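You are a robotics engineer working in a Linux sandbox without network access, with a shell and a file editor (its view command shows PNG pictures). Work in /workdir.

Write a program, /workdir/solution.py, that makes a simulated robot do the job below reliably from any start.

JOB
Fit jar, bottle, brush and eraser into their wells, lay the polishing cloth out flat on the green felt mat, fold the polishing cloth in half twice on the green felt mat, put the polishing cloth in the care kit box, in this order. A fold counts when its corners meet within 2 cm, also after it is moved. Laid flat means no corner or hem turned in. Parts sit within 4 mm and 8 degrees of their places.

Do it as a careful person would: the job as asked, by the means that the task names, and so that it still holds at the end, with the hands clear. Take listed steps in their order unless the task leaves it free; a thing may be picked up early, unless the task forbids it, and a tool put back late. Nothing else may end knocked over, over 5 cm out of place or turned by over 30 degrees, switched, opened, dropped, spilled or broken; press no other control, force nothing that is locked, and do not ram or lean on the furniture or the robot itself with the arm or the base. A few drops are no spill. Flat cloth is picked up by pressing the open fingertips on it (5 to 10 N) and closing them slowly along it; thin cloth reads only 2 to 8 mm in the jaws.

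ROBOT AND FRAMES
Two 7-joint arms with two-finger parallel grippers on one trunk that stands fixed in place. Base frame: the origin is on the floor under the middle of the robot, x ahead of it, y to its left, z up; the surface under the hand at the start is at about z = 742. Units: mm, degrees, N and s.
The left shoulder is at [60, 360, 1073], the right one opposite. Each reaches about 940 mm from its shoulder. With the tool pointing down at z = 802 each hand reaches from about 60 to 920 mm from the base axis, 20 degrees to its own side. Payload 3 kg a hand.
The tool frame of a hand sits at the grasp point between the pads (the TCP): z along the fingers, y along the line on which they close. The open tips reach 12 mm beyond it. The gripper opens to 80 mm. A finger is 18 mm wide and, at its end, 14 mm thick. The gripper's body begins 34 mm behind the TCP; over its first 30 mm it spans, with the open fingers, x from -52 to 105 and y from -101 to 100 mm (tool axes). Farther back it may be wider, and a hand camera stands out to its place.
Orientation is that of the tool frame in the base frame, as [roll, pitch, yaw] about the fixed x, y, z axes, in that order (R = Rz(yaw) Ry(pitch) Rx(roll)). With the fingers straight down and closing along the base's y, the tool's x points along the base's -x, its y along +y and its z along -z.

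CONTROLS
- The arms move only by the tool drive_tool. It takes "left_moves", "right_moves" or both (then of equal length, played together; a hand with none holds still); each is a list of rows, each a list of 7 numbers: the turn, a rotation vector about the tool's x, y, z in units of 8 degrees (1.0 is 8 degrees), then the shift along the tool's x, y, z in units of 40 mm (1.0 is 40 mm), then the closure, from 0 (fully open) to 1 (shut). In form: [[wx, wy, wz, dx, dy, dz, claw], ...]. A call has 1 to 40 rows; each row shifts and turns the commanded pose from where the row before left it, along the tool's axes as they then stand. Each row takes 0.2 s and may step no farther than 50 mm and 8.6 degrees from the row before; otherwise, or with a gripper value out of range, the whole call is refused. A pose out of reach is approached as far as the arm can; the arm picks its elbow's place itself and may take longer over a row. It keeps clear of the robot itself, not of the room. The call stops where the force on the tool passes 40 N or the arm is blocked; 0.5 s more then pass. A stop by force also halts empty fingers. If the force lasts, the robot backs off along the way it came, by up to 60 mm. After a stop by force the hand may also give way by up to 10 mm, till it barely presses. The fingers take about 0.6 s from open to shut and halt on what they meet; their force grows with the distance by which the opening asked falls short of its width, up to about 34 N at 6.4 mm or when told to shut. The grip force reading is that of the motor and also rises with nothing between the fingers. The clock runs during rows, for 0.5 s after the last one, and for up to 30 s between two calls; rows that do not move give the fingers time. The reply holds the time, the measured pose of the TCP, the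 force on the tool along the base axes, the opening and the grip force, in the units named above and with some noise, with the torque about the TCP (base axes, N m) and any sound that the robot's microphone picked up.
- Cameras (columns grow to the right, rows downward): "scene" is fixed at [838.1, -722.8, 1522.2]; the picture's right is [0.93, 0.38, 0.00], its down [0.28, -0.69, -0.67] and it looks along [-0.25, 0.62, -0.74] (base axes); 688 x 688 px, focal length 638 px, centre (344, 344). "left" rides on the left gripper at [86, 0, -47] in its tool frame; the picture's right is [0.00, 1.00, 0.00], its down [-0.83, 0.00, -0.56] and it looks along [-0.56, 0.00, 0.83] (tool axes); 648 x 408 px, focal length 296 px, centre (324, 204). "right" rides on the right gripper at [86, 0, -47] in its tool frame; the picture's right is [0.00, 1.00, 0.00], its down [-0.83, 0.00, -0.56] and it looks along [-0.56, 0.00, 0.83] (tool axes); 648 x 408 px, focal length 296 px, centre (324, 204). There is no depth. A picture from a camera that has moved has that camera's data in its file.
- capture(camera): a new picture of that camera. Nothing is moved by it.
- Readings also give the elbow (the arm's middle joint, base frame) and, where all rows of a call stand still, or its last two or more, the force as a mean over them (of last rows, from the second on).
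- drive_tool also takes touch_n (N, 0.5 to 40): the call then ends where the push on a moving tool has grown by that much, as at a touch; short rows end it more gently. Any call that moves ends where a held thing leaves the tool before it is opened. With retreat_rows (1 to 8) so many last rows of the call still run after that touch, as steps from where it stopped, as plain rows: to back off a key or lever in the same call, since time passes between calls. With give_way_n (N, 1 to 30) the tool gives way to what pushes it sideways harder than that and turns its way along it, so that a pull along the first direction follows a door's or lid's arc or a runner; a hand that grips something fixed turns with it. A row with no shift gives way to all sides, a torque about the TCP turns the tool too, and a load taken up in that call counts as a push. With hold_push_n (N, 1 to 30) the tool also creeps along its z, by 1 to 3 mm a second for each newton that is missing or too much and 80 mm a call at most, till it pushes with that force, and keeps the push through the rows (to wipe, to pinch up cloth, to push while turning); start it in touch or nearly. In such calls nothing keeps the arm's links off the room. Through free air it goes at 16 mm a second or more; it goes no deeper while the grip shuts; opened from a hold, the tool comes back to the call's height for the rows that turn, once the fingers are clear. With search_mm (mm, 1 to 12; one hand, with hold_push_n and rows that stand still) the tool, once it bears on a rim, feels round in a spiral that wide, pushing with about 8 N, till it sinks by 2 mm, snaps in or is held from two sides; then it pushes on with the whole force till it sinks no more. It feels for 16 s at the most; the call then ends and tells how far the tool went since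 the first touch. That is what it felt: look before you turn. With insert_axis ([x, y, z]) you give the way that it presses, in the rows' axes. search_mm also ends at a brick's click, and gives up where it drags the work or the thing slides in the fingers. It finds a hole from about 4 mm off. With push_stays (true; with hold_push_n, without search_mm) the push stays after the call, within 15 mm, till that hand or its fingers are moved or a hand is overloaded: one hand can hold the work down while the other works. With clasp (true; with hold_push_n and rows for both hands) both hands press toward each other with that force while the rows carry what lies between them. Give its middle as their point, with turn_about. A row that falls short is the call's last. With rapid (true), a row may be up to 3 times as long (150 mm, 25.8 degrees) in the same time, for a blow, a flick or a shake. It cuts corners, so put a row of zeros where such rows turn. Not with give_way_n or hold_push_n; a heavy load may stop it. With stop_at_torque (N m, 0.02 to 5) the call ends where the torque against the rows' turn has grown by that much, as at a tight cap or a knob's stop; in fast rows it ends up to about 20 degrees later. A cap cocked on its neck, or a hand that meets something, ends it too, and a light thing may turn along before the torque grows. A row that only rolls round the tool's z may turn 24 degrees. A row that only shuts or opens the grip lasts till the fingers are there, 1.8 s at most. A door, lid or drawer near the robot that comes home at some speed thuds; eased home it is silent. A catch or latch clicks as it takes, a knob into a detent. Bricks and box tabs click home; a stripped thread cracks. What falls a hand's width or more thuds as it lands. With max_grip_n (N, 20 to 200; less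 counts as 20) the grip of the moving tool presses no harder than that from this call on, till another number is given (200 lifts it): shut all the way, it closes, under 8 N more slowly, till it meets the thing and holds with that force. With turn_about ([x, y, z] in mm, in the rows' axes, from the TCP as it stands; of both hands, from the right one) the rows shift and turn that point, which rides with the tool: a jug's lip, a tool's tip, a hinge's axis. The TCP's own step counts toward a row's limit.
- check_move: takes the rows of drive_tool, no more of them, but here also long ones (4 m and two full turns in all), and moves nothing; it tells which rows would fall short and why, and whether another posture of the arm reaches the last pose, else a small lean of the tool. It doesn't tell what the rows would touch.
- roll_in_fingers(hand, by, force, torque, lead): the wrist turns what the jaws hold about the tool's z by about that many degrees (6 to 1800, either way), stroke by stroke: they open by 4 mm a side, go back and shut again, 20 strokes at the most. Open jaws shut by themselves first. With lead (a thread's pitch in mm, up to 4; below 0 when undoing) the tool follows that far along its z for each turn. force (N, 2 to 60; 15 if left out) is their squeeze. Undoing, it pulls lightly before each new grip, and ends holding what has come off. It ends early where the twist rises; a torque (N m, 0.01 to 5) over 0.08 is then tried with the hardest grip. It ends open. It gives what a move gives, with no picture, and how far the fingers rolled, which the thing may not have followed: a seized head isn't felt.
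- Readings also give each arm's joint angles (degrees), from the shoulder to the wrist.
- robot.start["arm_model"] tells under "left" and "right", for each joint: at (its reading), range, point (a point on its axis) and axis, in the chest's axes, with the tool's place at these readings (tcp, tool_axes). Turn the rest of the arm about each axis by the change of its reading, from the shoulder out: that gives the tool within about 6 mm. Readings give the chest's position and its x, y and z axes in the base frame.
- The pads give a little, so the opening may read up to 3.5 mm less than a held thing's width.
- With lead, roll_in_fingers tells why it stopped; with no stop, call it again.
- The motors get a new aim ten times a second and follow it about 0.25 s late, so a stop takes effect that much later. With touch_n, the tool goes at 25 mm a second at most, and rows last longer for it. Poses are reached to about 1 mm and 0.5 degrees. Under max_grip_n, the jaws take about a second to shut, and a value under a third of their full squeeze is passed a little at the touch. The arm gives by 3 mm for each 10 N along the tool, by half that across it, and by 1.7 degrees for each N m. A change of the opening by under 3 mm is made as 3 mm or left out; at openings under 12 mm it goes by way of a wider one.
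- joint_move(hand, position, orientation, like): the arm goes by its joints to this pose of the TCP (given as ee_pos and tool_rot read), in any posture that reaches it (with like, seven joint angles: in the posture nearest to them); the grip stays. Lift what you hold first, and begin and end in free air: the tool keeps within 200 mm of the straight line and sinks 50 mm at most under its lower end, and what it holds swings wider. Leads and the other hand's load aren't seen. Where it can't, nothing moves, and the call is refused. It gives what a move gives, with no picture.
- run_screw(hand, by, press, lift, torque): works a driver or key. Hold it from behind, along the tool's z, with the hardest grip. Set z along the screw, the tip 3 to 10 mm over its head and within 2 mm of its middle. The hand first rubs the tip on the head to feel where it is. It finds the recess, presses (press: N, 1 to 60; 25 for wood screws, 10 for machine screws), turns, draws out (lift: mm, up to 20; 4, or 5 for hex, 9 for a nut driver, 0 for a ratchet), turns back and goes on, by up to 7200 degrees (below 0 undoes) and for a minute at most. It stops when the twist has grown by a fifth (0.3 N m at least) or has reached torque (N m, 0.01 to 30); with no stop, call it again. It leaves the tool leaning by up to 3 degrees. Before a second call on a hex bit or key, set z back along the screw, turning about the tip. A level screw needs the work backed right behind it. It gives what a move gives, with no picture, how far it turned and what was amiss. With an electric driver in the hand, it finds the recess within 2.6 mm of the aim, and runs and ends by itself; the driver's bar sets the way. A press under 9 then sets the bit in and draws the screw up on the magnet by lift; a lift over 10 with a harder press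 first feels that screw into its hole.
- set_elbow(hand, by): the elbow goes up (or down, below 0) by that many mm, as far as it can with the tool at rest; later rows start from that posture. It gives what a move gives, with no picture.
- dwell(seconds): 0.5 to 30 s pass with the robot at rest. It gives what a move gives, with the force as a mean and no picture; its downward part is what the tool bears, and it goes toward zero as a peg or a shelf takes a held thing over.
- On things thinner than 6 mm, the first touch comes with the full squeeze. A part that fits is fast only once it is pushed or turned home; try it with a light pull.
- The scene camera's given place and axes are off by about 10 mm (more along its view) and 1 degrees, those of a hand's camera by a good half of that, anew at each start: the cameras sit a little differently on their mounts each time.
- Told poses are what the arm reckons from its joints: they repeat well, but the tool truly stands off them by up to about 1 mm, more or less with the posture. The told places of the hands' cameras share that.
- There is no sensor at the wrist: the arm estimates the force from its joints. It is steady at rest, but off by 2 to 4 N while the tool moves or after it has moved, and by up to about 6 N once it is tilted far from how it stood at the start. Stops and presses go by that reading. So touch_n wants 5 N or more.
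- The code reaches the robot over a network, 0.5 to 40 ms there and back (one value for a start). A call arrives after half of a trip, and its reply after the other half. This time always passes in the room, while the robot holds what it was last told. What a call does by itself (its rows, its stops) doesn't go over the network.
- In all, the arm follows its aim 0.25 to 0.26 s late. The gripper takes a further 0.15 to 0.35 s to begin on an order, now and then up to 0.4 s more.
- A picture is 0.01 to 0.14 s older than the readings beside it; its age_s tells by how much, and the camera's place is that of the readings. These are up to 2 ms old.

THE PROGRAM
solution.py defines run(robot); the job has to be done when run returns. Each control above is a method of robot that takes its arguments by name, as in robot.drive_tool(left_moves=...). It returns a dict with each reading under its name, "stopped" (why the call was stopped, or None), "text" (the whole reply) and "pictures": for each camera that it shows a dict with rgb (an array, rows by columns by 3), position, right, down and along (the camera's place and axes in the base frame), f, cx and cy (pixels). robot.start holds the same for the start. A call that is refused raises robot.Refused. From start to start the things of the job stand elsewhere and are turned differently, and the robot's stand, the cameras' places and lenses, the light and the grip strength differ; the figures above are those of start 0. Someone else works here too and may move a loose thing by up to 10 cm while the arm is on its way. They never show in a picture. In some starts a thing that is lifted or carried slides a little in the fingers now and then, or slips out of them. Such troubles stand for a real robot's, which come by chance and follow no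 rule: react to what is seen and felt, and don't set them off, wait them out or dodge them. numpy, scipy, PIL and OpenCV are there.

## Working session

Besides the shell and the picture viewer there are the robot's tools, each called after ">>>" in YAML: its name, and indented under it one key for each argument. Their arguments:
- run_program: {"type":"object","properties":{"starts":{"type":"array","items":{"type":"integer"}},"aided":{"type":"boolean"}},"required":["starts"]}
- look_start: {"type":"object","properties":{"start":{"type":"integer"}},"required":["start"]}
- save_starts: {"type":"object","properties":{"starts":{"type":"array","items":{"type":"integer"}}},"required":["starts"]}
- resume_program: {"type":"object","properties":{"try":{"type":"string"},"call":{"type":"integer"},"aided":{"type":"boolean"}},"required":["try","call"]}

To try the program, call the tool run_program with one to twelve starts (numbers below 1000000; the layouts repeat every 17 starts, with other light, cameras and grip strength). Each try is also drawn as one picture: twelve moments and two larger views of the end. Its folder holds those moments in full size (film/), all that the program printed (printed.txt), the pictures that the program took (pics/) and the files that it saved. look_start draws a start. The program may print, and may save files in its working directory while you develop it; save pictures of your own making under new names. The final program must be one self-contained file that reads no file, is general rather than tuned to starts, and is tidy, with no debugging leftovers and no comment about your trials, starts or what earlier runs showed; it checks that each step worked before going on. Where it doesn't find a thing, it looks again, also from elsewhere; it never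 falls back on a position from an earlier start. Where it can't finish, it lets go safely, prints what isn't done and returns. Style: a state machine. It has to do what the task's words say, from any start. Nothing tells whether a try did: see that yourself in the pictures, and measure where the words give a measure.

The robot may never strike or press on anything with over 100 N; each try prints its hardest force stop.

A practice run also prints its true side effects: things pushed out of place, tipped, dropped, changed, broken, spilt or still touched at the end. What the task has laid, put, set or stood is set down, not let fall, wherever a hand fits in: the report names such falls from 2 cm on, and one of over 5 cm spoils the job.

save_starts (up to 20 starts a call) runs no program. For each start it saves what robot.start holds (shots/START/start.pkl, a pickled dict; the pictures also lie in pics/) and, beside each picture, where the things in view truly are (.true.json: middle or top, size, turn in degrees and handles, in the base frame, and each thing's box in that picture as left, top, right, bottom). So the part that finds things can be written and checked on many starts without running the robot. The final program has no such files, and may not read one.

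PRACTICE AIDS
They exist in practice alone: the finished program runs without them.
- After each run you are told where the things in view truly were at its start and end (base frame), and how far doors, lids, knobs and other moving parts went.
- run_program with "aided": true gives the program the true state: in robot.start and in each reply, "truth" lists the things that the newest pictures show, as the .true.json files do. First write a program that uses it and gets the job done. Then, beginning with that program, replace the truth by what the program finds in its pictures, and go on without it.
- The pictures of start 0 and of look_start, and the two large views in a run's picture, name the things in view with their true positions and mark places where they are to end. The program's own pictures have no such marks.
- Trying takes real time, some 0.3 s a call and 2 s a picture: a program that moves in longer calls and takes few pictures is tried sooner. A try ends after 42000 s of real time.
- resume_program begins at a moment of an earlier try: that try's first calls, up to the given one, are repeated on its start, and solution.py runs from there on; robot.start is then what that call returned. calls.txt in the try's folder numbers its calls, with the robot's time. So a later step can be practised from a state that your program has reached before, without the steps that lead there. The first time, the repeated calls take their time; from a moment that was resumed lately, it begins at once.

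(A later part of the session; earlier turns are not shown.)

```bash
cd /workdir && cat m_things.py m_plan.py
```

```text
# ---------------------------------------------------------------------------
# The things of the job
# ---------------------------------------------------------------------------

MAT_Z = 742.0
MAT_SIZE = (420.0, 900.0)
BOX_SIZE = (286.0, 206.0)
BOX_INSIDE = (282.0, 200.4)
BOX_TOP = 768.0
INSERT_TOP = 764.0
WELL_FLOOR = 750.0
TRAY_FLOOR = 746.0
TRAY_CENTRE = (-39.0, 0.0)
TRAY_SIZE = (200.0, 198.0)
WELL_PLAY = 1.2
UPRIGHT = 5.0


class Frame:
    """Place and orientation of a rigid thing."""

    def __init__(self, origin, axes):
        self.origin, self.axes = np.array(origin, float), axes

    @staticmethod
    def upright(x, y, z, yaw):
        return Frame((x, y, z), turned(yaw))

    @staticmethod
    def of_tool(pose):
        return Frame(pose[:3], tool_axes(pose))

    def __call__(self, points):
        return np.asarray(points, float) @ self.axes.T + self.origin

    def __matmul__(self, other):
        return Frame(self(other.origin), self.axes @ other.axes)

    def inverse(self):
        return Frame(-self.origin @ self.axes, self.axes.T)

    def nudged(self, change):
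        """Shifted along (mm) and turned about (degrees) its own axes."""
        return self @ Frame(change[:3], Rotation.from_rotvec(change[3:6], degrees=True).as_matrix())

    def as_pose(self, near_yaw):
        return pose_from(self.origin, self.axes, near_yaw)

    @property
    def yaw(self):
        return bearing(self.axes[:, 0])

    @property
    def tilt(self):
        return math.degrees(math.acos(np.clip(self.axes[2, 2], -1, 1)))


@dataclass(frozen=True)
class Part:
    """A part's own frame has its origin in the middle of its foot, x along its length."""
    name: str
    size: tuple
    round: bool
    well: tuple
    grip_height: float
    grip_turn: float
    grip_shifts: tuple
    pitches: tuple

    @property
    def middle(self):
        return vec(0, 0, self.size[2] / 2)

    def span(self, grip):
        """The part's width between the fingers; grip is the tool's frame in the part's."""
        return np.abs(grip.axes[:, 1]) @ self.size

    def seat(self, box):
        return box @ Frame.upright(*self.well, WELL_FLOOR - MAT_Z, 90)


JAR = Part("jar", (50, 50, 43), True, (102, 66), 35, 0, (0,), (0, 10, 20))
BOTTLE = Part("bottle", (34, 34, 92), True, (102, 8), 62, 0, (0,), (0, 10, 20))
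BRUSH = Part("brush", (72, 28, 36), False, (118, -58), 33, 0, (-12, -18), (0, 10, 20))
ERASER = Part("eraser", (50, 18, 32), False, (80, -58), 35, 90, (0,), (28, -30))
PARTS = (JAR, BOTTLE, BRUSH, ERASER)
# ---------------------------------------------------------------------------
# Room for the hand
# ---------------------------------------------------------------------------


def lattice(xs, ys, zs):
    return np.stack(np.meshgrid(xs, ys, zs), -1).reshape(-1, 3).astype(float)


HAND_BODY = np.vstack([lattice((-22, 0, 22), np.linspace(-101, 101, 17), (-34, -55, -80)),
                       lattice((-52, -37), np.linspace(-20, 20, 4), (-34, -70)),
                       lattice(np.linspace(40, 105, 6), np.linspace(-22, 22, 5), (-34,)),
                       lattice((-50, 0, 50), (-50, 0, 50), (-110, -160, -210))])


def finger_points(gap):
    half = np.vstack([lattice((-9, 0, 9), (gap / 2, gap / 2 + 14), (TIP_LENGTH, 0)),
                      lattice((-11, 11), (gap / 2 + 20,), (-14,)), lattice((-13, 13), (gap / 2 + 32,), (-30,))])
    return np.vstack([half, half * (1, -1, 1)])


@dataclass
class Obstacle:
    """An upright prism with a rounded rectangle for its footprint."""
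    place: Frame
    half: tuple
    radius: float
    top: float

    @staticmethod
    def of_part(part, place):
        if part.round and place.tilt < UPRIGHT:
            return Obstacle(place, (0, 0), part.size[0] / 2, place.origin[2] + part.size[2])
        halves = place.axes * part.size / 2
        longest = halves[:, np.argmax(np.linalg.norm(halves[:2], axis=0))]
        middle = Frame.upright(*place(part.middle), bearing(longest))
        extent = np.abs(middle.axes.T @ halves).sum(axis=1)
        return Obstacle(middle, extent[:2], 0, middle.origin[2] + extent[2])

    def beside(self, points):
        local = np.abs(self.place.inverse()(points)[..., :2]) - self.half
        return np.linalg.norm(np.maximum(local, 0), axis=-1) - self.radius

    def distance(self, points):
        return np.maximum(self.beside(points), points[..., 2] - self.top)


def box_obstacles(box):
    length, width = BOX_SIZE
    walls = [((side * length / 2, 0), (0, width / 2)) for side in (-1, 1)]
    walls += [((0, side * width / 2), (length / 2, 0)) for side in (-1, 1)]
    return [Obstacle(box @ Frame.upright(*middle, 0, 0), half, 3, BOX_TOP) for middle, half in walls] + [
        Obstacle(box @ Frame.upright(101, 0, 0, 0), (40, width / 2), 0, INSERT_TOP),
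        Obstacle(box, (length / 2, width / 2), 0, TRAY_FLOOR)]


def clearance(points, obstacles):
    return min(obstacle.distance(points).min() for obstacle in obstacles)


def hand_clearance(pose, gap, obstacles):
    points = Frame.of_tool(pose)(np.vstack([HAND_BODY, finger_points(gap)]))
    return min(clearance(points, obstacles), points[:, 2].min() - MAT_Z)


def open_gap(part, grip):
    return min(FULL_OPENING, part.span(grip) + 22)


def corners(part):
    length, width, height = part.size
    return lattice((-length / 2, length / 2), (-width / 2, width / 2), (0, height))


def standing_grips(part, place):
    """Ways to hold a standing part: each the part's place and the tool's frame on it."""
    for turn, shift, pitch in product(range(0, 360, 15 if part.round else 180), part.grip_shifts, part.pitches):
        grip = Frame.of_tool(vec(shift, 0, part.grip_height, part.grip_turn, pitch, 0))
        yield place @ Frame.upright(0, 0, 0, turn), grip


def fallen_grips(part, place):
    """Slanting holds across a level width of a fallen part, from which the wrist can stand it up."""
    for spin, turn in product((0, 180), (0,) if part.round else (0, 90)):
        side = place @ Frame.upright(0, 0, 0, spin)
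        if abs((side.axes @ turned(turn))[2, 1]) > 0.5:
            continue
        for shift, drop, pitch in product((-8, 0, 8), (2, 10, 22), range(-65, 66, 10)):
            grip = Frame.of_tool(vec(*heading(turn) * shift, part.size[2] - drop, turn, pitch, 0))
            if (side @ grip).axes[2, 2] < -0.6 and grip.inverse()(corners(part))[:, 2].min() > -31:
                yield side, grip


def reachable_pose(hand, tool):
    """The tool frame as a pose whose yaw lies in the middle of the hand's range."""
    return tool.as_pose(bearing(tool.origin - SHOULDERS[hand]) + sum(YAW_RANGE[hand]) / 2)


def ease(hand, pose, gap, obstacles, room):
    """How comfortable a pose is; below zero where it can't be taken."""
    return min(reach_margin(hand, pose) / 30, (hand_clearance(pose, gap, obstacles) - room) / (2 * room), 1.0)


def best_release(hand, part, grip, goal, obstacles, from_yaw, may_lean=False):
    """The easiest pose that stands a part, held by grip, on goal; it may lean where it rights itself."""
    lean = 0.5 * math.degrees(math.atan2(min(part.size[:2]), part.size[2]))
    choices = []
    for turn, tilt in product(range(0, 360, 15 if part.round else 180), (0, lean, -lean) if may_lean else (0,)):
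        place = (goal @ Frame.upright(0, 0, 0, turn)).nudged(vec(0, 0, 0, *tilt * grip.axes[:, 1]))
        place.origin[2] += goal.origin[2] - place(corners(part))[:, 2].min()
        pose = reachable_pose(hand, place @ grip)
        comfort = ease(hand, pose, part.span(grip) + 6, obstacles, 1.5)
        choices.append((comfort - abs(pose[3] - from_yaw) / 2000 - abs(tilt) / 100, pose))
    return max(choices, key=lambda choice: choice[0])


def best_transfer(hand, part, place, goal, obstacles):
    """The grasp pose and the grip that make both taking and setting down easiest, or None."""
    fallen = place.tilt > UPRIGHT
    choices = []
    for side, grip in (fallen_grips if fallen else standing_grips)(part, place):
        grasp = reachable_pose(hand, side @ grip)
        taking = ease(hand, grasp, open_gap(part, grip), obstacles, 1.5 if fallen else 4.0)
        if taking > 0:
            outward = bearing(grasp[:2] - SHOULDERS[hand][:2])
            shallow = np.linalg.norm(grip.origin - part.middle) / 40 * fallen
            awkward = abs(grasp[4]) / 200 + max(0.0, -grasp[4]) / 60 + abs(grasp[3] - outward) / 2000
            choices.append((taking - shallow - awkward, grasp, side, grip))
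    best = None
    for taking, grasp, side, grip in sorted(choices, key=lambda choice: -choice[0])[:40]:
        setting, _ = best_release(hand, part, grip, goal, obstacles, grasp[3], fallen)
        if setting > -0.1 and (best is None or taking + setting > best[0]):
            best = (taking + setting, grasp, side, grip)
    return best and best[1:]


STEEP = (-20, -10, 0, 10, 20)
SLANTING = (15, 5, -5, -20)


def look_pose(hand, target, height, yaw, pitches=STEEP):
    """A pose at that height from which the hand's camera sees target above the fingers."""
    for pitch in pitches:
        axes = tool_axes(vec(0, 0, 0, yaw, pitch, 0))
        lens, ray = axes @ (86, 0, -47), axes @ (-0.44, 0, 0.9)
        position = vec(*target, MAT_Z) - ray * (MAT_Z - height - lens[2]) / ray[2] - lens
        pose = vec(*position, yaw, pitch, 0)
        if reach_margin(hand, pose) > 8:
            break
    return pose


def low_route(hand, start, end, cargo, obstacles, headroom=15.0):
    """Poses from over start to over end that keep a load (points in the tool frame) as low as things allow."""
    body = np.vstack([HAND_BODY, finger_points(50), cargo])
    middle = (start + end) / 2
    best = None
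    for detour in [(0, 0), *product((-180, -120, -60), (-120, 0, 120))]:
        via = middle + vec(*detour, 0, 0, 0, 0)
        legs = [np.linspace(a, b, 2 + int(np.linalg.norm((b - a) * (1, 1, 0, 4, 4, 4)) / 22))[:-1]
                for a, b in ((start, via), (via, end))]
        poses = np.vstack([*legs, end])
        margins = [reach_margin(hand, pose) for pose in poses]
        if best and min(margins) < min(0, margins[0], margins[-1]) - 3:
            continue
        points = np.array([Frame.of_tool(pose)(body) for pose in poses])
        lifts = MAT_Z - points[..., 2].min(axis=1)
        for obstacle in obstacles:
            lifts = np.maximum(lifts, np.where(obstacle.beside(points) < 20, obstacle.top - points[..., 2], -np.inf).max(axis=1))
        apart = np.abs(np.subtract.outer(*[np.arange(len(poses))] * 2))
        poses[:, 2] = (poses[:, 2] + lifts + headroom - 22 * np.maximum(apart - 1, 0)).max(axis=1)
        cost = np.sum(poses[:, 2] - start[2] + 10)
        if best is None or cost < best[0]:
            best = cost, poses
    return best[1]
```

```bash
cd /workdir && cat m_vision.py
```

```text
# ---------------------------------------------------------------------------
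# Pictures
# ---------------------------------------------------------------------------

ORANGE, YELLOW, GREEN, PALE, DARK, FELT, GLARE = (1 << bit for bit in range(7))


class Camera:
    """What has been learnt about a hand camera: its white, and how it sits on its mount."""

    def __init__(self):
        self.white = None
        self.mount = Frame.upright(0, 0, 0, 0)

    def balance(self, views):
        """Takes the pale table for white; its tint comes from what is not overexposed."""
        pixels = np.vstack([view.rgb[::3, ::3].reshape(-1, 3) for view in views]).astype(float)
        pale = pixels[pixels.min(axis=1) > 0.75 * pixels.max(axis=1)]
        level = np.percentile(pale.mean(axis=1), 85)
        pale = pale[pale.max(axis=1) < 250]
        tint = np.median(pale[pale.sum(axis=1) >= np.percentile(pale.sum(axis=1), 90)], axis=0)
        self.white = tint / tint.mean() * (level if level < 250 else 290)


class View:
    """One picture of a hand camera, with the tool's frame and opening at that moment."""

    def __init__(self, camera, picture, tool, opening):
        self.camera, self.tool = camera, tool
        self.screens = list(tool(finger_points(opening)).reshape(2, -1, 3))
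        self.rgb = picture["rgb"]
        self.told = Frame(picture["position"], np.array([picture[k] for k in ("right", "down", "along")]).T)
        self.focal, self.centre = picture["f"], vec(picture["cx"] - 0.5, picture["cy"] - 0.5)

    @property
    def frame(self):
        return self.told @ self.camera.mount

    def project(self, points, frame=None):
        local = (frame or self.frame).inverse()(points)
        return local[..., :2] / np.maximum(local[..., 2:], 1.0) * self.focal + self.centre

    def ground(self, pixels, z):
        """Where the rays through pixels meet the level z."""
        rays = np.insert((pixels - self.centre) / self.focal, 2, 1.0, axis=-1) @ self.frame.axes.T
        return self.frame.origin + rays * (z - self.frame.origin[2]) / np.minimum(rays[..., 2:], -0.05)

    @cached_property
    def colours(self):
        return cv2.GaussianBlur((self.rgb / self.camera.white).astype(np.float32), (0, 0), 0.7)

    @cached_property
    def classes(self):
        hue, saturation, value = cv2.split(cv2.cvtColor(cv2.GaussianBlur(self.colours, (0, 0), 1.0), cv2.COLOR_RGB2HSV))
        strong = (saturation > 0.27) & (value > 0.1)
        return (ORANGE * (strong & (hue < 36)) + YELLOW * (strong & (hue > 35) & (hue < 75))
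                + GREEN * (strong & (hue > 146) & (hue < 175)) + PALE * ((saturation < 0.15) & (value > 0.5))
                + GLARE * ((value > 1.2) | (self.rgb.max(axis=2) > 250)) + DARK * (value < 0.3)
                + FELT * ((hue > 75) & (hue < 175) & (value < 0.72) & (saturation > 0.03)))

    def behind(self, *screens):
        """The same picture, less what further convex bodies (given by their points) hide."""
        view = copy(self)
        view.screens = self.screens + list(screens)
        return view

    @property
    def clear(self):
        """The part of the picture that the fingers and other screens leave free."""
        mask = np.ones(self.rgb.shape[:2], np.uint8)
        for screen in self.screens:
            if self.frame.inverse()(screen)[:, 2].min() > 5:
                cv2.fillConvexPoly(mask, cv2.convexHull(self.project(screen).astype(np.int32)), 0)
        return cv2.erode(mask, np.ones((9, 9)), borderValue=0) > 0

    def lookup(self, image, pixels):
        column = np.clip(pixels[..., 0] + 0.5, 0, image.shape[1] - 1).astype(int)
        row = np.clip(pixels[..., 1] + 0.5, 0, image.shape[0] - 1).astype(int)
        return image[row, column]


# ---------------------------------------------------------------------------
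# Finding things by their colours
# ---------------------------------------------------------------------------


@dataclass
class Probes:
    """Points in a thing's frame that should (or, around it, should not) show some colour classes."""
    points: np.ndarray
    classes: np.ndarray
    inside: np.ndarray
    normals: np.ndarray = None

    @staticmethod
    def flat(*groups):
        return Probes(np.vstack([points for points, _, _ in groups]),
                      np.concatenate([[classes] * len(points) for points, classes, _ in groups]),
                      np.concatenate([[inside] * len(points) for points, _, inside in groups]))

    def agreement(self, views, origins, axes):
        """How well the pictures agree, from 0 to 1, with the thing standing at each of origins."""
        hits, seen, facing = np.zeros((3, 2, len(origins)))
        points = origins[:, None] + self.points @ axes.T
        for view in views:
            weights = np.ones(points.shape[:2])
            if self.normals is not None:
                frontal = np.sum(unit(view.frame.origin - points) * (self.normals @ axes.T), axis=-1)
                weights = np.where(self.inside, np.maximum(frontal - 0.15, 0), np.abs(frontal) < 0.3)
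            pixels = view.project(points)
            shown = weights * view.lookup(view.clear, pixels)
            right = shown * ((view.lookup(view.classes, pixels) & self.classes > 0) == self.inside)
            for k, group in enumerate((self.inside, ~self.inside)):
                hits[k] += right[:, group].sum(axis=1)
                seen[k] += shown[:, group].sum(axis=1)
                facing[k] += weights[:, group].sum(axis=1) / len(views)
        return np.prod(hits / (np.maximum(seen, 0.6 * facing) + 1e-9), axis=0)

    def search(self, views, spots, attitudes, pivot=(0, 0, 0)):
        """The best agreement and its frame among attitudes, with the thing's point pivot on one of spots."""
        best = (0.0, None)
        for axes, first in product(attitudes, range(0, len(spots), 2000)):
            origins = spots[first:first + 2000] - axes @ pivot
            scores = self.agreement(views, origins, axes)
            if scores.max() > best[0]:
                best = (scores.max(), Frame(origins[scores.argmax()], axes))
        return best


def around(centre, reach, step):
    steps = np.arange(-reach, reach + 1e-6, step)
    return lattice(centre[0] + steps, centre[1] + steps, (centre[2],))


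def rectangle(centre, size, z, spacing, margin=0.0):
    """Points along a rectangle's sides, counter-clockwise, and their tangents."""
    corners = np.array([(1, -1), (1, 1), (-1, 1), (-1, -1), (1, -1)]) * np.array(size) / 2 + centre
    points, tangents = [], []
    for start, end in zip(corners, corners[1:]):
        length = np.linalg.norm(end - start)
        for along in np.linspace(margin + spacing / 4, length - margin - spacing / 4, max(2, round(length / spacing))):
            points.append((*(start + unit(end - start) * along), z))
            tangents.append((*unit(end - start), 0))
    return np.array(points), np.array(tangents)


def circle(centre, radius, z, count):
    angles = np.arange(count) * 2 * np.pi / count
    spokes = np.c_[np.cos(angles), np.sin(angles), 0 * angles]
    return vec(*centre, z) + radius * spokes, np.cross(UP, spokes)


def find_mat(views):
    probes = Probes.flat((rectangle((0, 0), np.subtract(MAT_SIZE, 30), 0, 40)[0], FELT, True),
                         (rectangle((0, 0), np.add(MAT_SIZE, 30), 0, 40)[0], FELT, False))
    return probes.search(views, around((720, 0, MAT_Z), 300, 10), [turned(yaw) for yaw in (0, -4, 4, -8, 8)])


def find_box(views, mat):
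    floor = lattice(np.linspace(-125, 50, 6), np.linspace(-85, 85, 6), (TRAY_FLOOR - MAT_Z,))
    insert = rectangle((101, 0), (66, 190), INSERT_TOP - MAT_Z, 25)[0]
    walls = rectangle((0, 0), np.add(BOX_SIZE, 2), BOX_TOP - MAT_Z - 4, 12)[0]
    probes = Probes.flat((np.vstack([floor, insert]), PALE, True), (walls, PALE, False))
    score, box = probes.search(views, mat(around((0, -280, 0), 200, 8)), [turned(yaw) for yaw in range(-30, 31, 6)])
    if box is None:
        return score, box
    return probes.search(views, around(box.origin, 9, 1.5), [turned(box.yaw + yaw) for yaw in range(-4, 5)])


# ---------------------------------------------------------------------------
# Measuring things by their edges
# ---------------------------------------------------------------------------


@dataclass
class Model:
    """A thing to fit. outline(view, place) gives edge points and tangents in the thing's frame."""
    place: Frame
    outline: object
    freedom: tuple
    darker_inside: bool = False
    support: float = 0.0


def mat_outline(view, place):
    return rectangle((0, 0), MAT_SIZE, 0, 14, margin=6)


def box_outline(seated):
    """The rims of the empty wells, and the lines where the dark walls meet the tray's pale floor."""
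    level = INSERT_TOP - MAT_Z
    rims = [circle(part.well, (part.size[0] + WELL_PLAY) / 2, level, 36) if part.round else
            rectangle(part.well, np.add(part.size[1::-1], WELL_PLAY), level, 4, margin=2)
            for part in PARTS if part not in seated]
    walls, tangents = rectangle((0, 0), BOX_INSIDE, 0, 14, margin=20)
    walls, tangents = walls[walls[:, 0] < 35], tangents[walls[:, 0] < 35]

    def outline(view, place):
        from_inside = np.sum((place.inverse()(view.frame.origin) - walls) * np.cross(UP, tangents), axis=1) > 0
        lines = walls + np.where(from_inside, TRAY_FLOOR - MAT_Z, BOX_TOP - MAT_Z)[:, None] * UP, -tangents
        return tuple(np.vstack(column) for column in zip(lines, *rims))
    return outline


def find_edges(view, model, reach):
    """Searches across a model's outline. Returns the model's points, the pixels found and their normals."""
    points, tangents = model.outline(view, model.place)
    pixels = view.project(model.place(points))
    forward = view.project(model.place(points + tangents)) - pixels
    shown = view.lookup(view.clear, pixels)
    points, pixels, forward = points[shown], pixels[shown], forward[shown]
    if not len(points):
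        return points, pixels, pixels, 0
    scale = view.focal / np.linalg.norm(model.place(points) - view.frame.origin, axis=1)
    forward = unit(forward)
    outward = forward[:, ::-1] * (-1, 1)
    widest = max(3.0, reach * scale.max())
    offsets = np.arange(-widest - 2, widest + 2.01, 0.25)
    across = (pixels[:, None] + offsets[:, None] * outward[:, None]).astype(np.float32)
    profile = sum(cv2.remap(view.colours, across + (shift * forward[:, None]).astype(np.float32), None,
                            cv2.INTER_LINEAR, borderMode=cv2.BORDER_REPLICATE) for shift in (-2, -1, 0, 1, 2)) / 5
    slope = 4 * ndimage.gaussian_filter1d(profile, 2.5, axis=1, order=1)
    grey = slope.mean(axis=2)
    tint = np.linalg.norm(slope - grey[..., None], axis=2)
    strength = grey if model.darker_inside else np.hypot(grey, 3 * tint)
    limit = np.maximum(3.0, reach * scale)[:, None]
    peaks = (strength >= ndimage.maximum_filter1d(strength, 3, axis=1)) & (np.abs(offsets) < limit)
    best = np.argmax(strength * peaks * (1 - 0.6 * (offsets / limit) ** 2), axis=1)
    good = (strength * peaks)[np.arange(len(best)), best] > 0.015
    found = pixels + offsets[best][:, None] * outward
    return points[good], found[good], outward[good], len(points)


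def fit(models, views, reaches, cameras=()):
    """Moves models, and the mounts of cameras, till their outlines lie on the edges in views."""
    anchors = [model.place for model in models] + [Frame.upright(0, 0, 0, 0)] * len(cameras)
    freedom = np.array([model.freedom for model in models] + [(6, 6, 6, 0.7, 0.7, 0.7)] * len(cameras), float)
    free = freedom > 0

    def apply(values):
        changes = np.zeros(freedom.shape)
        changes[free] = values * freedom[free]
        frames = [anchor.nudged(change) for anchor, change in zip(anchors, changes)]
        for model, frame in zip(models, frames):
            model.place = frame
        for camera, frame in zip(cameras, frames[len(models):]):
            camera.mount = frame

    def misses(model, view, points, pixels, normals, count):
        return np.sum((view.project(model.place(points)) - pixels) * normals, axis=1)

    def residuals(values):
        apply(values)
        return np.concatenate([misses(*sighting) for sighting in sightings] + [0.3 * values])

    values = np.zeros(free.sum())
    for reach in reaches:
        sightings = [(model, view, *find_edges(view, model, reach)) for model in models for view in views]
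        values = least_squares(residuals, values, loss="cauchy", f_scale=max(0.5, reach / 3), max_nfev=15).x
        apply(values)
    for model in models:
        own = [sighting for sighting in sightings if sighting[0] is model]
        model.support = sum(np.sum(np.abs(misses(*s)) < 1.2) for s in own) / max(20, sum(s[-1] for s in own))


# ---------------------------------------------------------------------------
# The looks of the parts
# ---------------------------------------------------------------------------


@dataclass(frozen=True)
class Band:
    """A slice of a part in one colour: a prism with rounded corners and rounded lower and upper edges."""
    low: float
    high: float
    length: float
    width: float
    corner: float
    roundings: tuple
    colour: int

    def ring(self, z, inset=0.0, count=48):
        angles = (np.arange(count) + 0.5) * 2 * np.pi / count
        spokes = np.c_[np.cos(angles), np.sin(angles), 0 * angles]
        core = vec(self.length / 2 - self.corner, self.width / 2 - self.corner, 0)
        return np.sign(spokes) * core + spokes * (self.corner - inset) + z * UP

    @cached_property
    def vertices(self):
        under, over = self.roundings
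        arc = [(1 - math.sin(angle), 1 - math.cos(angle)) for angle in np.radians((0, 30, 60, 90))]
        return np.vstack([self.ring(self.low + under * rise, under * inset) for rise, inset in arc]
                         + [self.ring(self.high - over * rise, over * inset) for rise, inset in arc])

    def side(self, z, inset=0.0):
        """Evenly spread points round the side, and their normals."""
        points, tangents = resample(self.ring(z, inset), 8.0)
        return points, np.cross(tangents, UP)


LOOKS = {
    JAR: (Band(0, 29.6, 50.4, 50.4, 25.2, (2.2, 0), ORANGE), Band(29.6, 43, 50, 50, 25, (0, 1.4), YELLOW)),
    BOTTLE: (Band(0, 17.2, 34, 34, 17, (3.2, 0), PALE), Band(17.2, 60.3, 34.4, 34.4, 17.2, (0, 0), GREEN),
             Band(60.3, 74.4, 34.2, 34.2, 17.1, (0, 9), PALE), Band(74.4, 92, 24.4, 24.4, 12.2, (0, 1.1), GREEN)),
    BRUSH: (Band(0, 20.5, 68, 24, 2, (0, 0), DARK), Band(20.5, 36, 72.2, 28, 4.6, (0.8, 4), ORANGE)),
    ERASER: (Band(0, 32, 50.3, 18.5, 2.3, (2.3, 2.3), YELLOW),),
}


def resample(loop, spacing):
    """Evenly spaced points and tangents along a closed polygon."""
    loop = np.vstack([loop, loop[:1]])
    legs = np.diff(loop, axis=0)
    run = np.concatenate([[0], np.cumsum(np.linalg.norm(legs, axis=1))])
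    stations = np.arange(spacing / 2, run[-1], spacing)
    leg = np.searchsorted(run, stations) - 1
    return loop[leg] + unit(legs[leg]) * (stations - run[leg])[:, None], unit(legs[leg])


def part_outline(part, sunk=-1.0):
    """The outlines of a part's bands, less what nearer bands hide and what is sunk in a well."""
    def outline(view, place):
        bands, hulls, edges = LOOKS[part], [], []
        eye = place.inverse()(view.frame.origin)[2]
        for band in bands:
            pixels = view.project(place(band.vertices)).astype(np.float32)
            order = cv2.convexHull(pixels, returnPoints=False)[:, 0]
            hulls.append(pixels[order])
            edges.append(resample(band.vertices[order], 2.0))
        for k, (points, tangents) in enumerate(edges):
            nearer = hulls[k + 1:] * bool(eye > bands[k].high) + hulls[:k] * bool(eye < bands[k].low)
            bare = [all(cv2.pointPolygonTest(hull, pixel.tolist(), True) < -1 for hull in nearer)
                    for pixel in view.project(place(points))]
            bare &= points[:, 2] > sunk
            edges[k] = points[bare], tangents[bare]
        return tuple(np.vstack(column) for column in zip(*edges))
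    return outline


@cache
def part_probes(part):
    bands, groups = LOOKS[part], []
    top = bands[-1]
    for band in bands:
        for z in np.linspace(band.low, band.high, 2 + math.ceil((band.high - band.low) / 12))[1:-1]:
            groups.append((*band.side(z), band.colour, True))
            groups.append((*band.side(z, -5), top.colour, False))
    for inset in (3, top.width / 3):
        face = top.side(top.high, inset)[0]
        groups.append((face, np.tile(UP, (len(face), 1)), top.colour | GLARE * (part is JAR), True))
        face = bands[0].side(0, inset)[0]
        groups.append((face, np.tile(-UP, (len(face), 1)), bands[0].colour, True))
    for z, rise, band in ((top.high + 3.5, 1, top), (-3.5, -1, bands[0])):
        rim, normals = band.side(z, -3.5)
        groups += [(rim, unit(normals + slope * rise * UP), top.colour, False) for slope in (0.4, 1, 2.5)]
    probes = Probes.flat(*[(points, colour, inside) for points, _, colour, inside in groups])
    probes.normals = np.vstack([normals for _, normals, _, _ in groups])
    return probes


def find_part(part, views, spots):
    """Looks for a part standing on one of spots. Returns how well the pictures agree, and its place."""
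    colour = LOOKS[part][-1].colour
    tops = [view.project(spots + (part.size[2] - 2) * UP) for view in views]
    likely = np.any([view.lookup(view.clear & (view.classes & colour > 0), top) for view, top in zip(views, tops)], axis=0)
    yaws = (0,) if part.round else range(0, 180, 15)
    score, place = part_probes(part).search(views, spots[likely], [turned(yaw) for yaw in yaws])
    if place is None:
        return score, place
    yaws = (0,) if part.round else (-8, -4, 0, 4, 8)
    return part_probes(part).search(views, around(place.origin, 4, 1), [turned(place.yaw + yaw) for yaw in yaws])


def fit_part(part, views, place, shift, turn):
    """Fits a part by its edges; shift and turn give its freedom along and about its own axes."""
    model = Model(place, part_outline(part), (*shift, *(turn * vec(1, 1, not part.round))))
    fit([model], views, (5, 3, 1.5))
    return model


def find_any_way(part, views, spots):
    """Looks for a part standing, lying or leaning over one of spots. Returns its merit and its place."""
    probes = part_probes(part)
    colours = sum({band.colour for band in LOOKS[part]} - {PALE, DARK})
    votes = sum(view.lookup(view.classes & colours > 0, view.project(spots + 22 * UP)).astype(int) for view in views)
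    spots = spots[votes >= min(2, len(views))]
    best = (0.0, None)
    for pitch, roll in [(pitch, 0) for pitch in (0, 30, 60, 90, 120, 180)] + [(0, 30), (0, 60), (0, 90)] * (not part.round):
        leaning = (pitch + roll) % 90 > 0
        height = np.abs(turned(0, pitch, roll)[2]) @ part.size / 2
        attitudes = [turned(yaw, pitch, roll) for yaw in range(0, 360, 24)]
        score, place = probes.search(views, spots + height * UP, attitudes, part.middle)
        if score < 0.15:
            continue
        for step in (4, 4, 2, 2, 1):
            nudges = np.vstack([np.zeros(3), UP, -UP] + [np.eye(3)[:2], -np.eye(3)[:2]] * leaning) * 2 * step
            steps = (0, -step, step)
            score, place = probes.search(views, place(part.middle) + lattice(steps, steps, steps if leaning else (0,)),
                                         Rotation.from_rotvec(nudges, degrees=True).as_matrix() @ place.axes, part.middle)
        plumb = np.abs(place.axes[2]).round()
        model = fit_part(part, views, place, *((vec(5, 5, 5), 8) if leaning else (5 * (1 - plumb), 8 * plumb)))
        merit = 0.7 * model.support + 0.3 * score - 0.08 * leaning - 0.03 * bool(pitch + roll)
        if merit > best[0]:
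            best = merit, plainest(part, model.place)
    return best


def plainest(part, place):
    """Of the frames that give a part the same look, the one that is nearest to upright and has a level y."""
    if part is ERASER and place.tilt > 90:
        place = place @ Frame((0, 0, part.size[2]), turned(0, 0, 180))
    if place.tilt < UPRIGHT:
        return Frame.upright(*place.origin, place.yaw)
    return place @ Frame.upright(0, 0, 0, bearing(place.axes[2]) * part.round)
```

```bash
cd /workdir && cat m_fabric.py m_job.py
```

```text
# ---------------------------------------------------------------------------
# The looks of the cloth
# ---------------------------------------------------------------------------

CLOTH_SIDE = 302.0


def redness(view):
    red, green, blue = cv2.split(view.colours)
    return np.minimum(red - green, 3 * (green - blue)) / (red + green + 0.05)


class Silhouette:
    """The cloth from above: the largest patch of ground that is orange in every view that shows it."""

    def __init__(self, views, centre, level=MAT_Z + 2):
        origin = np.round(centre[:2]) - (400, 560)
        ground = lattice(origin[0] + np.arange(800), origin[1] + np.arange(1120), (level,)).reshape(1120, 800, 3)
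        seen, bare = np.zeros((2, *ground.shape[:2]), bool)
        for view in views:
            pixels = view.project(ground).astype(np.float32)
            shown = view.lookup(view.clear, pixels)
            seen |= shown
            bare |= shown & (cv2.remap(redness(view), pixels, None, cv2.INTER_LINEAR) < 0.07)
        mask = cv2.morphologyEx((seen & ~bare).astype(np.uint8), cv2.MORPH_OPEN, np.ones((3, 3)))
        contours = cv2.findContours(mask, cv2.RETR_EXTERNAL, cv2.CHAIN_APPROX_NONE)[0]
        contour = max(contours, key=cv2.contourArea, default=np.zeros((1, 1, 2), np.int32))
        inside = cv2.fillPoly(np.zeros_like(mask), [contour], 1)
        self.rim = contour[:, 0] + origin
        self.points = ground[inside > 0][:, :2]
        self.centre = self.points.mean(axis=0)
        self.share = len(self.points) / CLOTH_SIDE ** 2
        hidden = ndimage.binary_dilation(~seen, iterations=3)[contour[:, 0, 1], contour[:, 0, 0]]
        self.cut = self.rim[hidden]

    @property
    def found(self):
        return self.share > 0.08

    @property
    def whole(self):
        return self.found and len(self.cut) < 15

    @property
    def yaw(self):
        """The turn of the smallest rectangle round it, between -45 and 45 degrees."""
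        return wrap(cv2.minAreaRect(self.rim.astype(np.float32))[2], 90)

    def extent(self, direction):
        return np.ptp(self.rim @ heading(direction))

    def edge(self, direction, aside=0.0, length=110.0):
        """The middle and the outward bearing of a stretch of the rim that faces in direction."""
        out, left = heading(direction), heading(direction + 90)
        local = (self.rim - self.centre) @ np.c_[left, out] - (aside, 0)
        stations = np.arange(-length / 2, length / 2 + 1, 5)
        depths = [local[np.abs(local[:, 0] - station) < 2, 1].max(initial=-np.inf) for station in stations]
        met = np.isfinite(depths)
        slope, depth = np.polyfit(stations[met], np.array(depths)[met], 1)
        return self.centre + left * aside + out * depth, direction - math.degrees(math.atan(slope))

    def corners(self, yaw):
        """Its outermost points: near left, near right, far right and far left."""
        return np.array([self.rim[np.argmax(self.rim @ heading(yaw + turn))] for turn in (135, 225, 315, 45)])

    def worst_corner(self):
        """Of the points where its edges would meet, the one farthest off the rim: how far, the point, its bearing."""
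        found = []
        for direction in self.yaw + np.arange(0, 360, 90):
            (first, facing), (second, turned_facing) = self.edge(direction, 80, 60), self.edge(direction + 90, -80, 60)
            normals = np.array([heading(facing), heading(turned_facing)])
            point = np.linalg.lstsq(normals, np.sum(normals * (first, second), axis=1), rcond=None)[0]
            found.append((np.linalg.norm(self.rim - point, axis=1).min(), point, direction + 45))
        return max(found, key=lambda corner: corner[0])

    @property
    def spread(self):
        return self.share > 0.985

    @property
    def flat(self):
        return self.spread and self.worst_corner()[0] < 7

    def folded(self, times):
        """Whether it has the outline of a cloth folded in half so many times."""
        short, long = sorted(self.extent(self.yaw + turn) for turn in (0, 90))
        if times == 1:
            return 0.47 < self.share < 0.59 and short < 172 and 285 < long < 328
        return 0.22 < self.share < 0.34 and long < 190

    def stayed(self, view, slack):
        """Whether a later picture still shows cloth all over it, but for slack along the rim."""
        points = self.points[::23]
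        points = points[[cv2.pointPolygonTest(self.rim.astype(np.float32), point.tolist(), True) > slack for point in points]]
        pixels = view.project(np.insert(points, 2, MAT_Z + 2, axis=1))
        shown = view.lookup(view.clear, pixels)
        return np.sum(view.lookup(redness(view), pixels)[shown] < 0.07) < 8 + 0.01 * shown.sum()
# ---------------------------------------------------------------------------
# The job
# ---------------------------------------------------------------------------

OTHER = {"left": "right", "right": "left"}
SURE = 0.55
PART_GRIP_N = 30


class GiveUp(Exception):
    """The job can't go on."""


@dataclass
class Hold:
    """A part in a hand: grip is the tool's frame in the part's, goal is where the part is going."""
    hand: str
    part: Part
    grip: Frame
    goal: Frame
    into_well: bool
    may_lean: bool = False
    release: np.ndarray = None
    first_look: Frame = None
    misses: int = 0


class Workplace:
    """The robot with what it knows about the table."""

    def __init__(self, robot):
        self.robot = robot
        self.arms = Arms(robot)
        self.cameras = {hand: Camera() for hand in HANDS}
        self.mat = self.box = None
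        self.places = {}
        self.hints = {}
        self.seated = []

    def view(self, hand, picture):
        return View(self.cameras[hand], picture, Frame.of_tool(self.arms.pose(hand)), self.arms.opening(hand))

    def look(self, hand):
        return self.view(hand, self.robot.capture(camera=hand)["pictures"][hand])

    def bring(self, hand, pose, gap=FULL_OPENING, height=TRAVEL_Z):
        """Moves one empty hand to pose, with the other one out of its way."""
        other = OTHER[hand]
        if np.linalg.norm(self.arms.aim[other][:3] - PARK[other][:3]) > 10:
            self.arms.travel({other: PARK[other]}, {other: FULL_OPENING})
        self.arms.travel({hand: pose}, {hand: gap}, height)

    def look_at(self, target, height=1000, turn=0, pitches=STEEP):
        """A picture of target by the hand nearer to it, turned so far from pointing straight at it."""
        hand = "right" if target[1] < 40 else "left"
        yaw = bearing(target[:2] - SHOULDERS[hand][:2]) / 2 + (turn if hand == "right" else -turn)
        self.bring(hand, look_pose(hand, target[:2], height, yaw, pitches))
        return self.look(hand)

    def obstacles(self, but=None):
        return box_obstacles(self.box) + [Obstacle.of_part(part, place) for part, place in self.places.items()
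                                          if part != but]

    def floor(self, points):
        """The points moved down or up onto whatever level lies under them."""
        local = self.box.inverse()(points)
        inside = np.all(np.abs(local[:, :2]) < np.array(BOX_SIZE) / 2, axis=1)
        level = np.where(local[:, 0] > TRAY_CENTRE[0] + TRAY_SIZE[0] / 2, INSERT_TOP, TRAY_FLOOR)
        return np.c_[points[:, :2], np.where(inside, level, MAT_Z)]

    def spots(self, part, points):
        """Those of the points, brought onto the floor, where no other part stands."""
        spots = self.floor(points)
        for other, place in self.places.items():
            if other != part:
                spots = spots[Obstacle.of_part(other, place).beside(spots) > 4]
        return spots

    def spot_part(self, part, views, points):
        """Looks for a part standing over one of the points and notes its place. Returns whether it was found."""
        score, place = find_part(part, views, self.spots(part, points))
        if score < 0.35:
            return False
        model = fit_part(part, views, place, (5, 5, 0), 8 * UP)
        if score > SURE or model.support > 0.7:
            self.places[part] = model.place
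        return part in self.places

    def doubt(self, part):
        """Forgets a part's place, but for where to look first."""
        self.hints[part] = self.places.pop(part)(part.middle)

    def unscreened(self, view):
        return view.behind(*[place(corners(part)) for part, place in self.places.items()])

    def check_box(self, view):
        """Fits the box anew, after a search if it is not where it was."""
        view = self.unscreened(view)
        for start in (lambda: self.box, lambda: find_box([view], self.mat)[1]):
            model = Model(start() or self.box, box_outline(self.seated), (5, 5, 0, 0, 0, 1), darker_inside=True)
            fit([model], [view], (5, 2, 1))
            if model.support > 0.8:
                self.box = model.place
                self.places.update({part: part.seat(self.box) for part in self.seated})
                return

    def check_seat(self, part, views):
        """Notes the part as seated if the pictures show it down in its well. Returns whether they do."""
        seat = part.seat(self.box)
        model = Model(seat, part_outline(part, INSERT_TOP - WELL_FLOOR), (1, 1, 6, 0, 0, 0))
        fit([model], [self.unscreened(view) for view in views], (5, 2, 1))
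        if model.support > 0.65 and np.abs(model.place.origin - seat.origin).max() < 3:
            self.hints.pop(part, None)
            self.places[part] = seat
            self.seated.append(part)
        return part in self.seated


class PartStates(Workplace):
    """The states that bring the parts into their wells. Each returns the next state."""

    hold = None

    @property
    def part(self):
        return next((part for part in PARTS if part not in self.seated), None)

    def survey(self):
        """Finds mat, box and parts, and learns from them how the hand cameras sit."""
        views = {hand: [] for hand in HANDS}

        def look_from(**targets):
            self.arms.travel({hand: look_pose(hand, *target) for hand, target in targets.items()},
                             dict.fromkeys(HANDS, FULL_OPENING))
            for hand in HANDS:
                views[hand].append(self.look(hand))

        look_from(left=((590, 200), 1030, 0), right=((590, -220), 1030, 0))
        look_from(left=((760, 200), 1030, 0), right=((760, -220), 1030, 0))
        for hand in HANDS:
            self.cameras[hand].balance(views[hand])
        score, self.mat = find_mat(views["left"] + views["right"])
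        if score < SURE:
            return self.survey
        mat = Model(self.mat, mat_outline, (60, 60, 0, 0, 0, 5), darker_inside=True)
        fit([mat], views["left"] + views["right"], (30, 15, 8))
        score, self.box = find_box(views["right"], mat.place)
        if score < SURE:
            return self.survey
        wells, far_end = self.box((90, 0, 0))[:2], mat.place((-40, 290, 0))[:2]
        look_from(left=(far_end, 960, -90), right=(wells, 900, 0))
        look_from(left=(far_end, 930, -20), right=(wells, 890, 80))
        look_from(left=(far_end, 960, 50), right=(wells, 900, 155))
        everything = views["left"] + views["right"]
        fit([mat], everything, (30, 20, 12, 6), self.cameras.values())
        box = Model(find_box(views["right"], mat.place)[1], box_outline(()), (15, 15, 0, 0, 0, 5), darker_inside=True)
        fit([mat, box], everything, (6, 4, 2, 1, 1), self.cameras.values())
        if min(mat.support, box.support) < 0.75:
            return self.survey
        self.mat, self.box = mat.place, box.place
        for part in PARTS:
            self.spot_part(part, views["left"][:3] + views["right"][:2], self.mat(part_area()))
        return self.choose_part

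    def choose_part(self):
        if self.part is None:
            return self.study_cloth
        if self.hints:
            return self.inspect_part
        return self.take_part if len(self.places) == len(PARTS) else self.search_part

    def search_part(self):
        """Looks from one place after another for a part whose place is not known."""
        part = next(part for part in PARTS if part not in self.places)
        area, best = self.mat(part_area()), (0.4, None)
        for offset, turn in (((-60, -80), 0), ((-60, 160), 0), ((-40, -300), 0), ((80, -80), 70), ((80, 160), 70),
                             ((-200, 0), 0), ((40, -300), 90), ((-60, 330), 0)):
            view = self.look_at(self.mat((*offset, 0)), 1020, turn)
            if self.spot_part(part, [view], area):
                return self.choose_part
            best = max(best, find_any_way(part, [view], self.spots(part, area[::3])), key=lambda found: found[0])
            if best[0] > 0.8:
                break
        if best[1] is None:
            raise GiveUp(f"the {part.name} was not found")
        self.hints[part] = best[1](part.middle)
        return self.inspect_part

    def inspect_part(self):
        """Looks from three sides at the place where a part should be, and finds how it stands or lies."""
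        part, hint = self.hints.popitem()
        views = [self.look_at(hint, 910, turn, SLANTING) for turn in (-50, 20, 100)]
        if np.linalg.norm(hint - self.box.origin) < 220:
            self.check_box(views[1].behind(hint + lattice(*[(-30, 30)] * 3)))
        if part is not self.part or not self.check_seat(part, views):
            merit, place = find_any_way(part, [self.unscreened(view) for view in views], self.spots(part, around(hint, 130, 6)))
            if merit > SURE:
                self.places[part] = place
        return self.choose_part

    def free_places(self, part, near):
        """Places on the mat or in the tray where a part can be stood, the roomiest and nearest first."""
        spots = self.mat(lattice(np.arange(-130, 0, 25), np.arange(-130, 150, 25), (0,)))
        spots = spots[spots[:, 1] < 40]
        room = np.min([obstacle.beside(spots) for obstacle in self.obstacles(but=part)], axis=0)
        spots = np.vstack([spots, self.box((*TRAY_CENTRE, TRAY_FLOOR - MAT_Z))])
        order = np.argsort(-np.minimum([*room, 95], 110) + np.linalg.norm(spots - near, axis=1) / 20)
        return [Frame.upright(*spots[k], self.mat.yaw + yaw) for k in order[:3] for yaw in (90 * (part is ERASER), 45, 135)]

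    def plan_transfer(self, part):
        """The hand, grasp and goal for a part: its well if the right hand can do that, else a free place."""
        place, obstacles, seat = self.places[part], self.obstacles(but=part), part.seat(self.box)
        fallen = place.tilt > UPRIGHT
        options = [("right", seat)] * (not fallen) + list(product(HANDS[::-1], self.free_places(part, place.origin)))
        for hand, goal in options:
            transfer = best_transfer(hand, part, place, goal, obstacles)
            if transfer:
                grasp, side, grip = transfer
                return Hold(hand, part, grip, goal, goal is seat, fallen), grasp, side
        raise GiveUp(f"no hand can take the {part.name}")

    def take_part(self):
        part, arms = self.part, self.arms
        hold, grasp, side = self.plan_transfer(part)
        hand = hold.hand
        self.bring(hand, at_height(grasp, TRAVEL_Z), open_gap(part, hold.grip))
        views = [self.look(hand)]
        if not self.still_there(part, views[0]):
            return self.choose_part
        arms.go(hand, at_height(grasp, max(grasp[2] + 35, Obstacle.of_part(part, side).top + 20)), step=30)
        views.append(self.look(hand))
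        model = fit_part(part, views, side, *((vec(2, 2, 2), 1) if hold.may_lean else ((5, 5, 0), 5 * UP)))
        self.doubt(part)
        if model.support < 0.55:
            return self.choose_part
        grasp = (model.place @ hold.grip).as_pose(grasp[3])
        arms.go(hand, raised(grasp, 25), step=25, rest=0)
        if arms.go(hand, grasp, step=5, touch_n=10):
            return self.choose_part
        arms.home_in(hand, grasp, tolerance=0.8, tries=3)
        arms.set_gap({hand: 0}, max_grip_n=PART_GRIP_N)
        miss = model.place.inverse()(arms.pose(hand)[:3]) - hold.grip.origin
        closing = hold.grip.axes[:, 1]
        hold.grip = Frame(hold.grip.origin + miss - closing * (miss @ closing), hold.grip.axes)
        self.hold = hold
        if not self.holding():
            return self.let_go
        hold.first_look = self.in_hand(self.look(hand), hold.grip.inverse(), [(0, 0)], 2)
        return self.carry_part

    def still_there(self, part, view):
        """Checks the loose parts in a close picture; False if the part to take or a neighbour has been moved."""
        for other, place in list(self.places.items()):
            if other in self.seated or (other != part and not view.lookup(view.clear, view.project(place(corners(other)))).all()):
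                continue
            model = Model(place, part_outline(other), (3, 3, 0, 0, 0, 0))
            fit([model], [view], (4, 2))
            if model.support < 0.6 and part_probes(other).agreement([view], place.origin[None], place.axes)[0] < 0.3:
                self.doubt(other)
        return not self.hints

    def holding(self):
        return -6 < self.arms.opening(self.hold.hand) - self.hold.part.span(self.hold.grip) < 4

    def in_hand(self, view, start, slides, slack):
        """The held part's frame in the tool's: the best fit from start on, with each of some slides (ahead, up)."""
        closing = self.hold.grip.axes[:, 1]
        freedom = (*(0.4 + slack * (1 - np.abs(closing))), *(slack * np.abs(closing)))
        models = [Model(view.tool @ start.nudged(vec(*(ahead * np.cross(closing, UP) + up * UP), 0, 0, 0)),
                        part_outline(self.hold.part), freedom) for ahead, up in slides]
        for model in models:
            fit([model], [view], (4, 2, 1))
        best = max(enumerate(models), key=lambda pair: pair[1].support - 0.01 * pair[0])[1]
        return view.tool.inverse() @ best.place

    def slid_grip(self, view):
        """The grip as it is now, judged by how the part has shifted in the picture since it was taken."""
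        hold = self.hold
        now = self.in_hand(view, hold.first_look, [(0, 0), (0, -6), (7, -4), (-7, -4), (0, -12)], 5)
        return hold.grip @ hold.first_look @ now.inverse()

    def carry_part(self):
        hold, arms = self.hold, self.arms
        start, obstacles = arms.aim[hold.hand], self.obstacles()
        _, hold.release = best_release(hold.hand, hold.part, hold.grip, hold.goal, obstacles, start[3], hold.may_lean)
        hover = raised(hold.release, 15 + (INSERT_TOP - WELL_FLOOR) * hold.into_well)
        cargo = hold.grip.inverse()(np.vstack([band.vertices[::5] for band in LOOKS[hold.part]]))
        arms.go(hold.hand, *low_route(hold.hand, start, hover, cargo, obstacles), hover, step=35)
        if not self.holding():
            return self.let_go
        return self.insert_part if hold.into_well else self.stand_part

    def insert_part(self):
        """Lowers the part into its well; where it meets the rim, it comes again a little to one side."""
        hold, arms = self.hold, self.arms
        hand, view = hold.hand, self.look(hold.hand)
        self.check_box(view.behind((view.tool @ hold.grip.inverse())(corners(hold.part))))
        seat = hold.part.seat(self.box)
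        if np.linalg.norm(seat.origin - hold.goal.origin) > 5:
            hold.goal = seat
            return self.carry_part
        seat = seat @ hold.goal.inverse() @ Frame.of_tool(hold.release) @ hold.grip.inverse()
        grip = self.slid_grip(view)
        slide = (hold.grip @ grip.inverse())(hold.part.middle) - hold.part.middle
        if hold.misses >= 9 or np.linalg.norm(slide) > 11:
            hold.goal, hold.into_well = self.free_places(hold.part, seat.origin)[0], False
            return self.carry_part
        if (np.linalg.norm(slide[:2]) < 2) != (hold.misses == 1):
            grip = Frame(hold.grip.origin - slide[2] * UP, hold.grip.axes)
        offset = heading(135 * hold.misses) * np.clip(0.3 * hold.misses + 0.5, 0, 2.2) * (hold.misses > 1)
        release = (seat @ grip).as_pose(hold.release[3]) + vec(*offset, 0, 0, 0, 0)
        depth = INSERT_TOP - WELL_FLOOR
        arms.go(hand, raised(release, depth + 5), step=8)
        arms.home_in(hand, raised(release, depth + 5), grip.inverse().origin)
        entry = arms.aim[hand]
        if not arms.go(hand, raised(entry, -10), step=2.5, rest=0, touch_n=6):
            arms.go(hand, raised(entry, -depth - 9), step=3, rest=0, touch_n=7)
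        if not self.holding() or arms.pose(hand)[2] < release[2] + depth / 2:
            return self.let_go
        hold.misses += 1
        arms.go(hand, raised(release, depth + 8), step=8)
        return self.insert_part if self.holding() else self.let_go

    def stand_part(self):
        hold = self.hold
        self.arms.go(hold.hand, raised(hold.release, -6), step=3, rest=0, touch_n=6)
        return self.let_go

    def let_go(self):
        """Opens the fingers, lifts them clear, and sees whether the part sits in its well."""
        hold, arms, self.hold = self.hold, self.arms, None
        hand, part = hold.hand, hold.part
        pose = arms.aim[hand]
        self.hints[part] = (Frame.of_tool(pose) @ hold.grip.inverse())(part.middle)
        if arms.opening(hand) > 15:
            arms.set_gap({hand: min(FULL_OPENING, arms.opening(hand) + (8 if hold.into_well else 20))})
        arms.go(hand, at_height(pose, max(pose[2], TRAVEL_Z)), step=25)
        if hold.into_well:
            view = self.look(hand)
            self.check_box(view.behind(part.seat(self.box)(corners(part))))
            self.check_seat(part, [view])
        return self.choose_part


def part_area():
    return lattice(np.arange(-300, 240, 5), np.arange(-450, 450, 5), (0,))
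```

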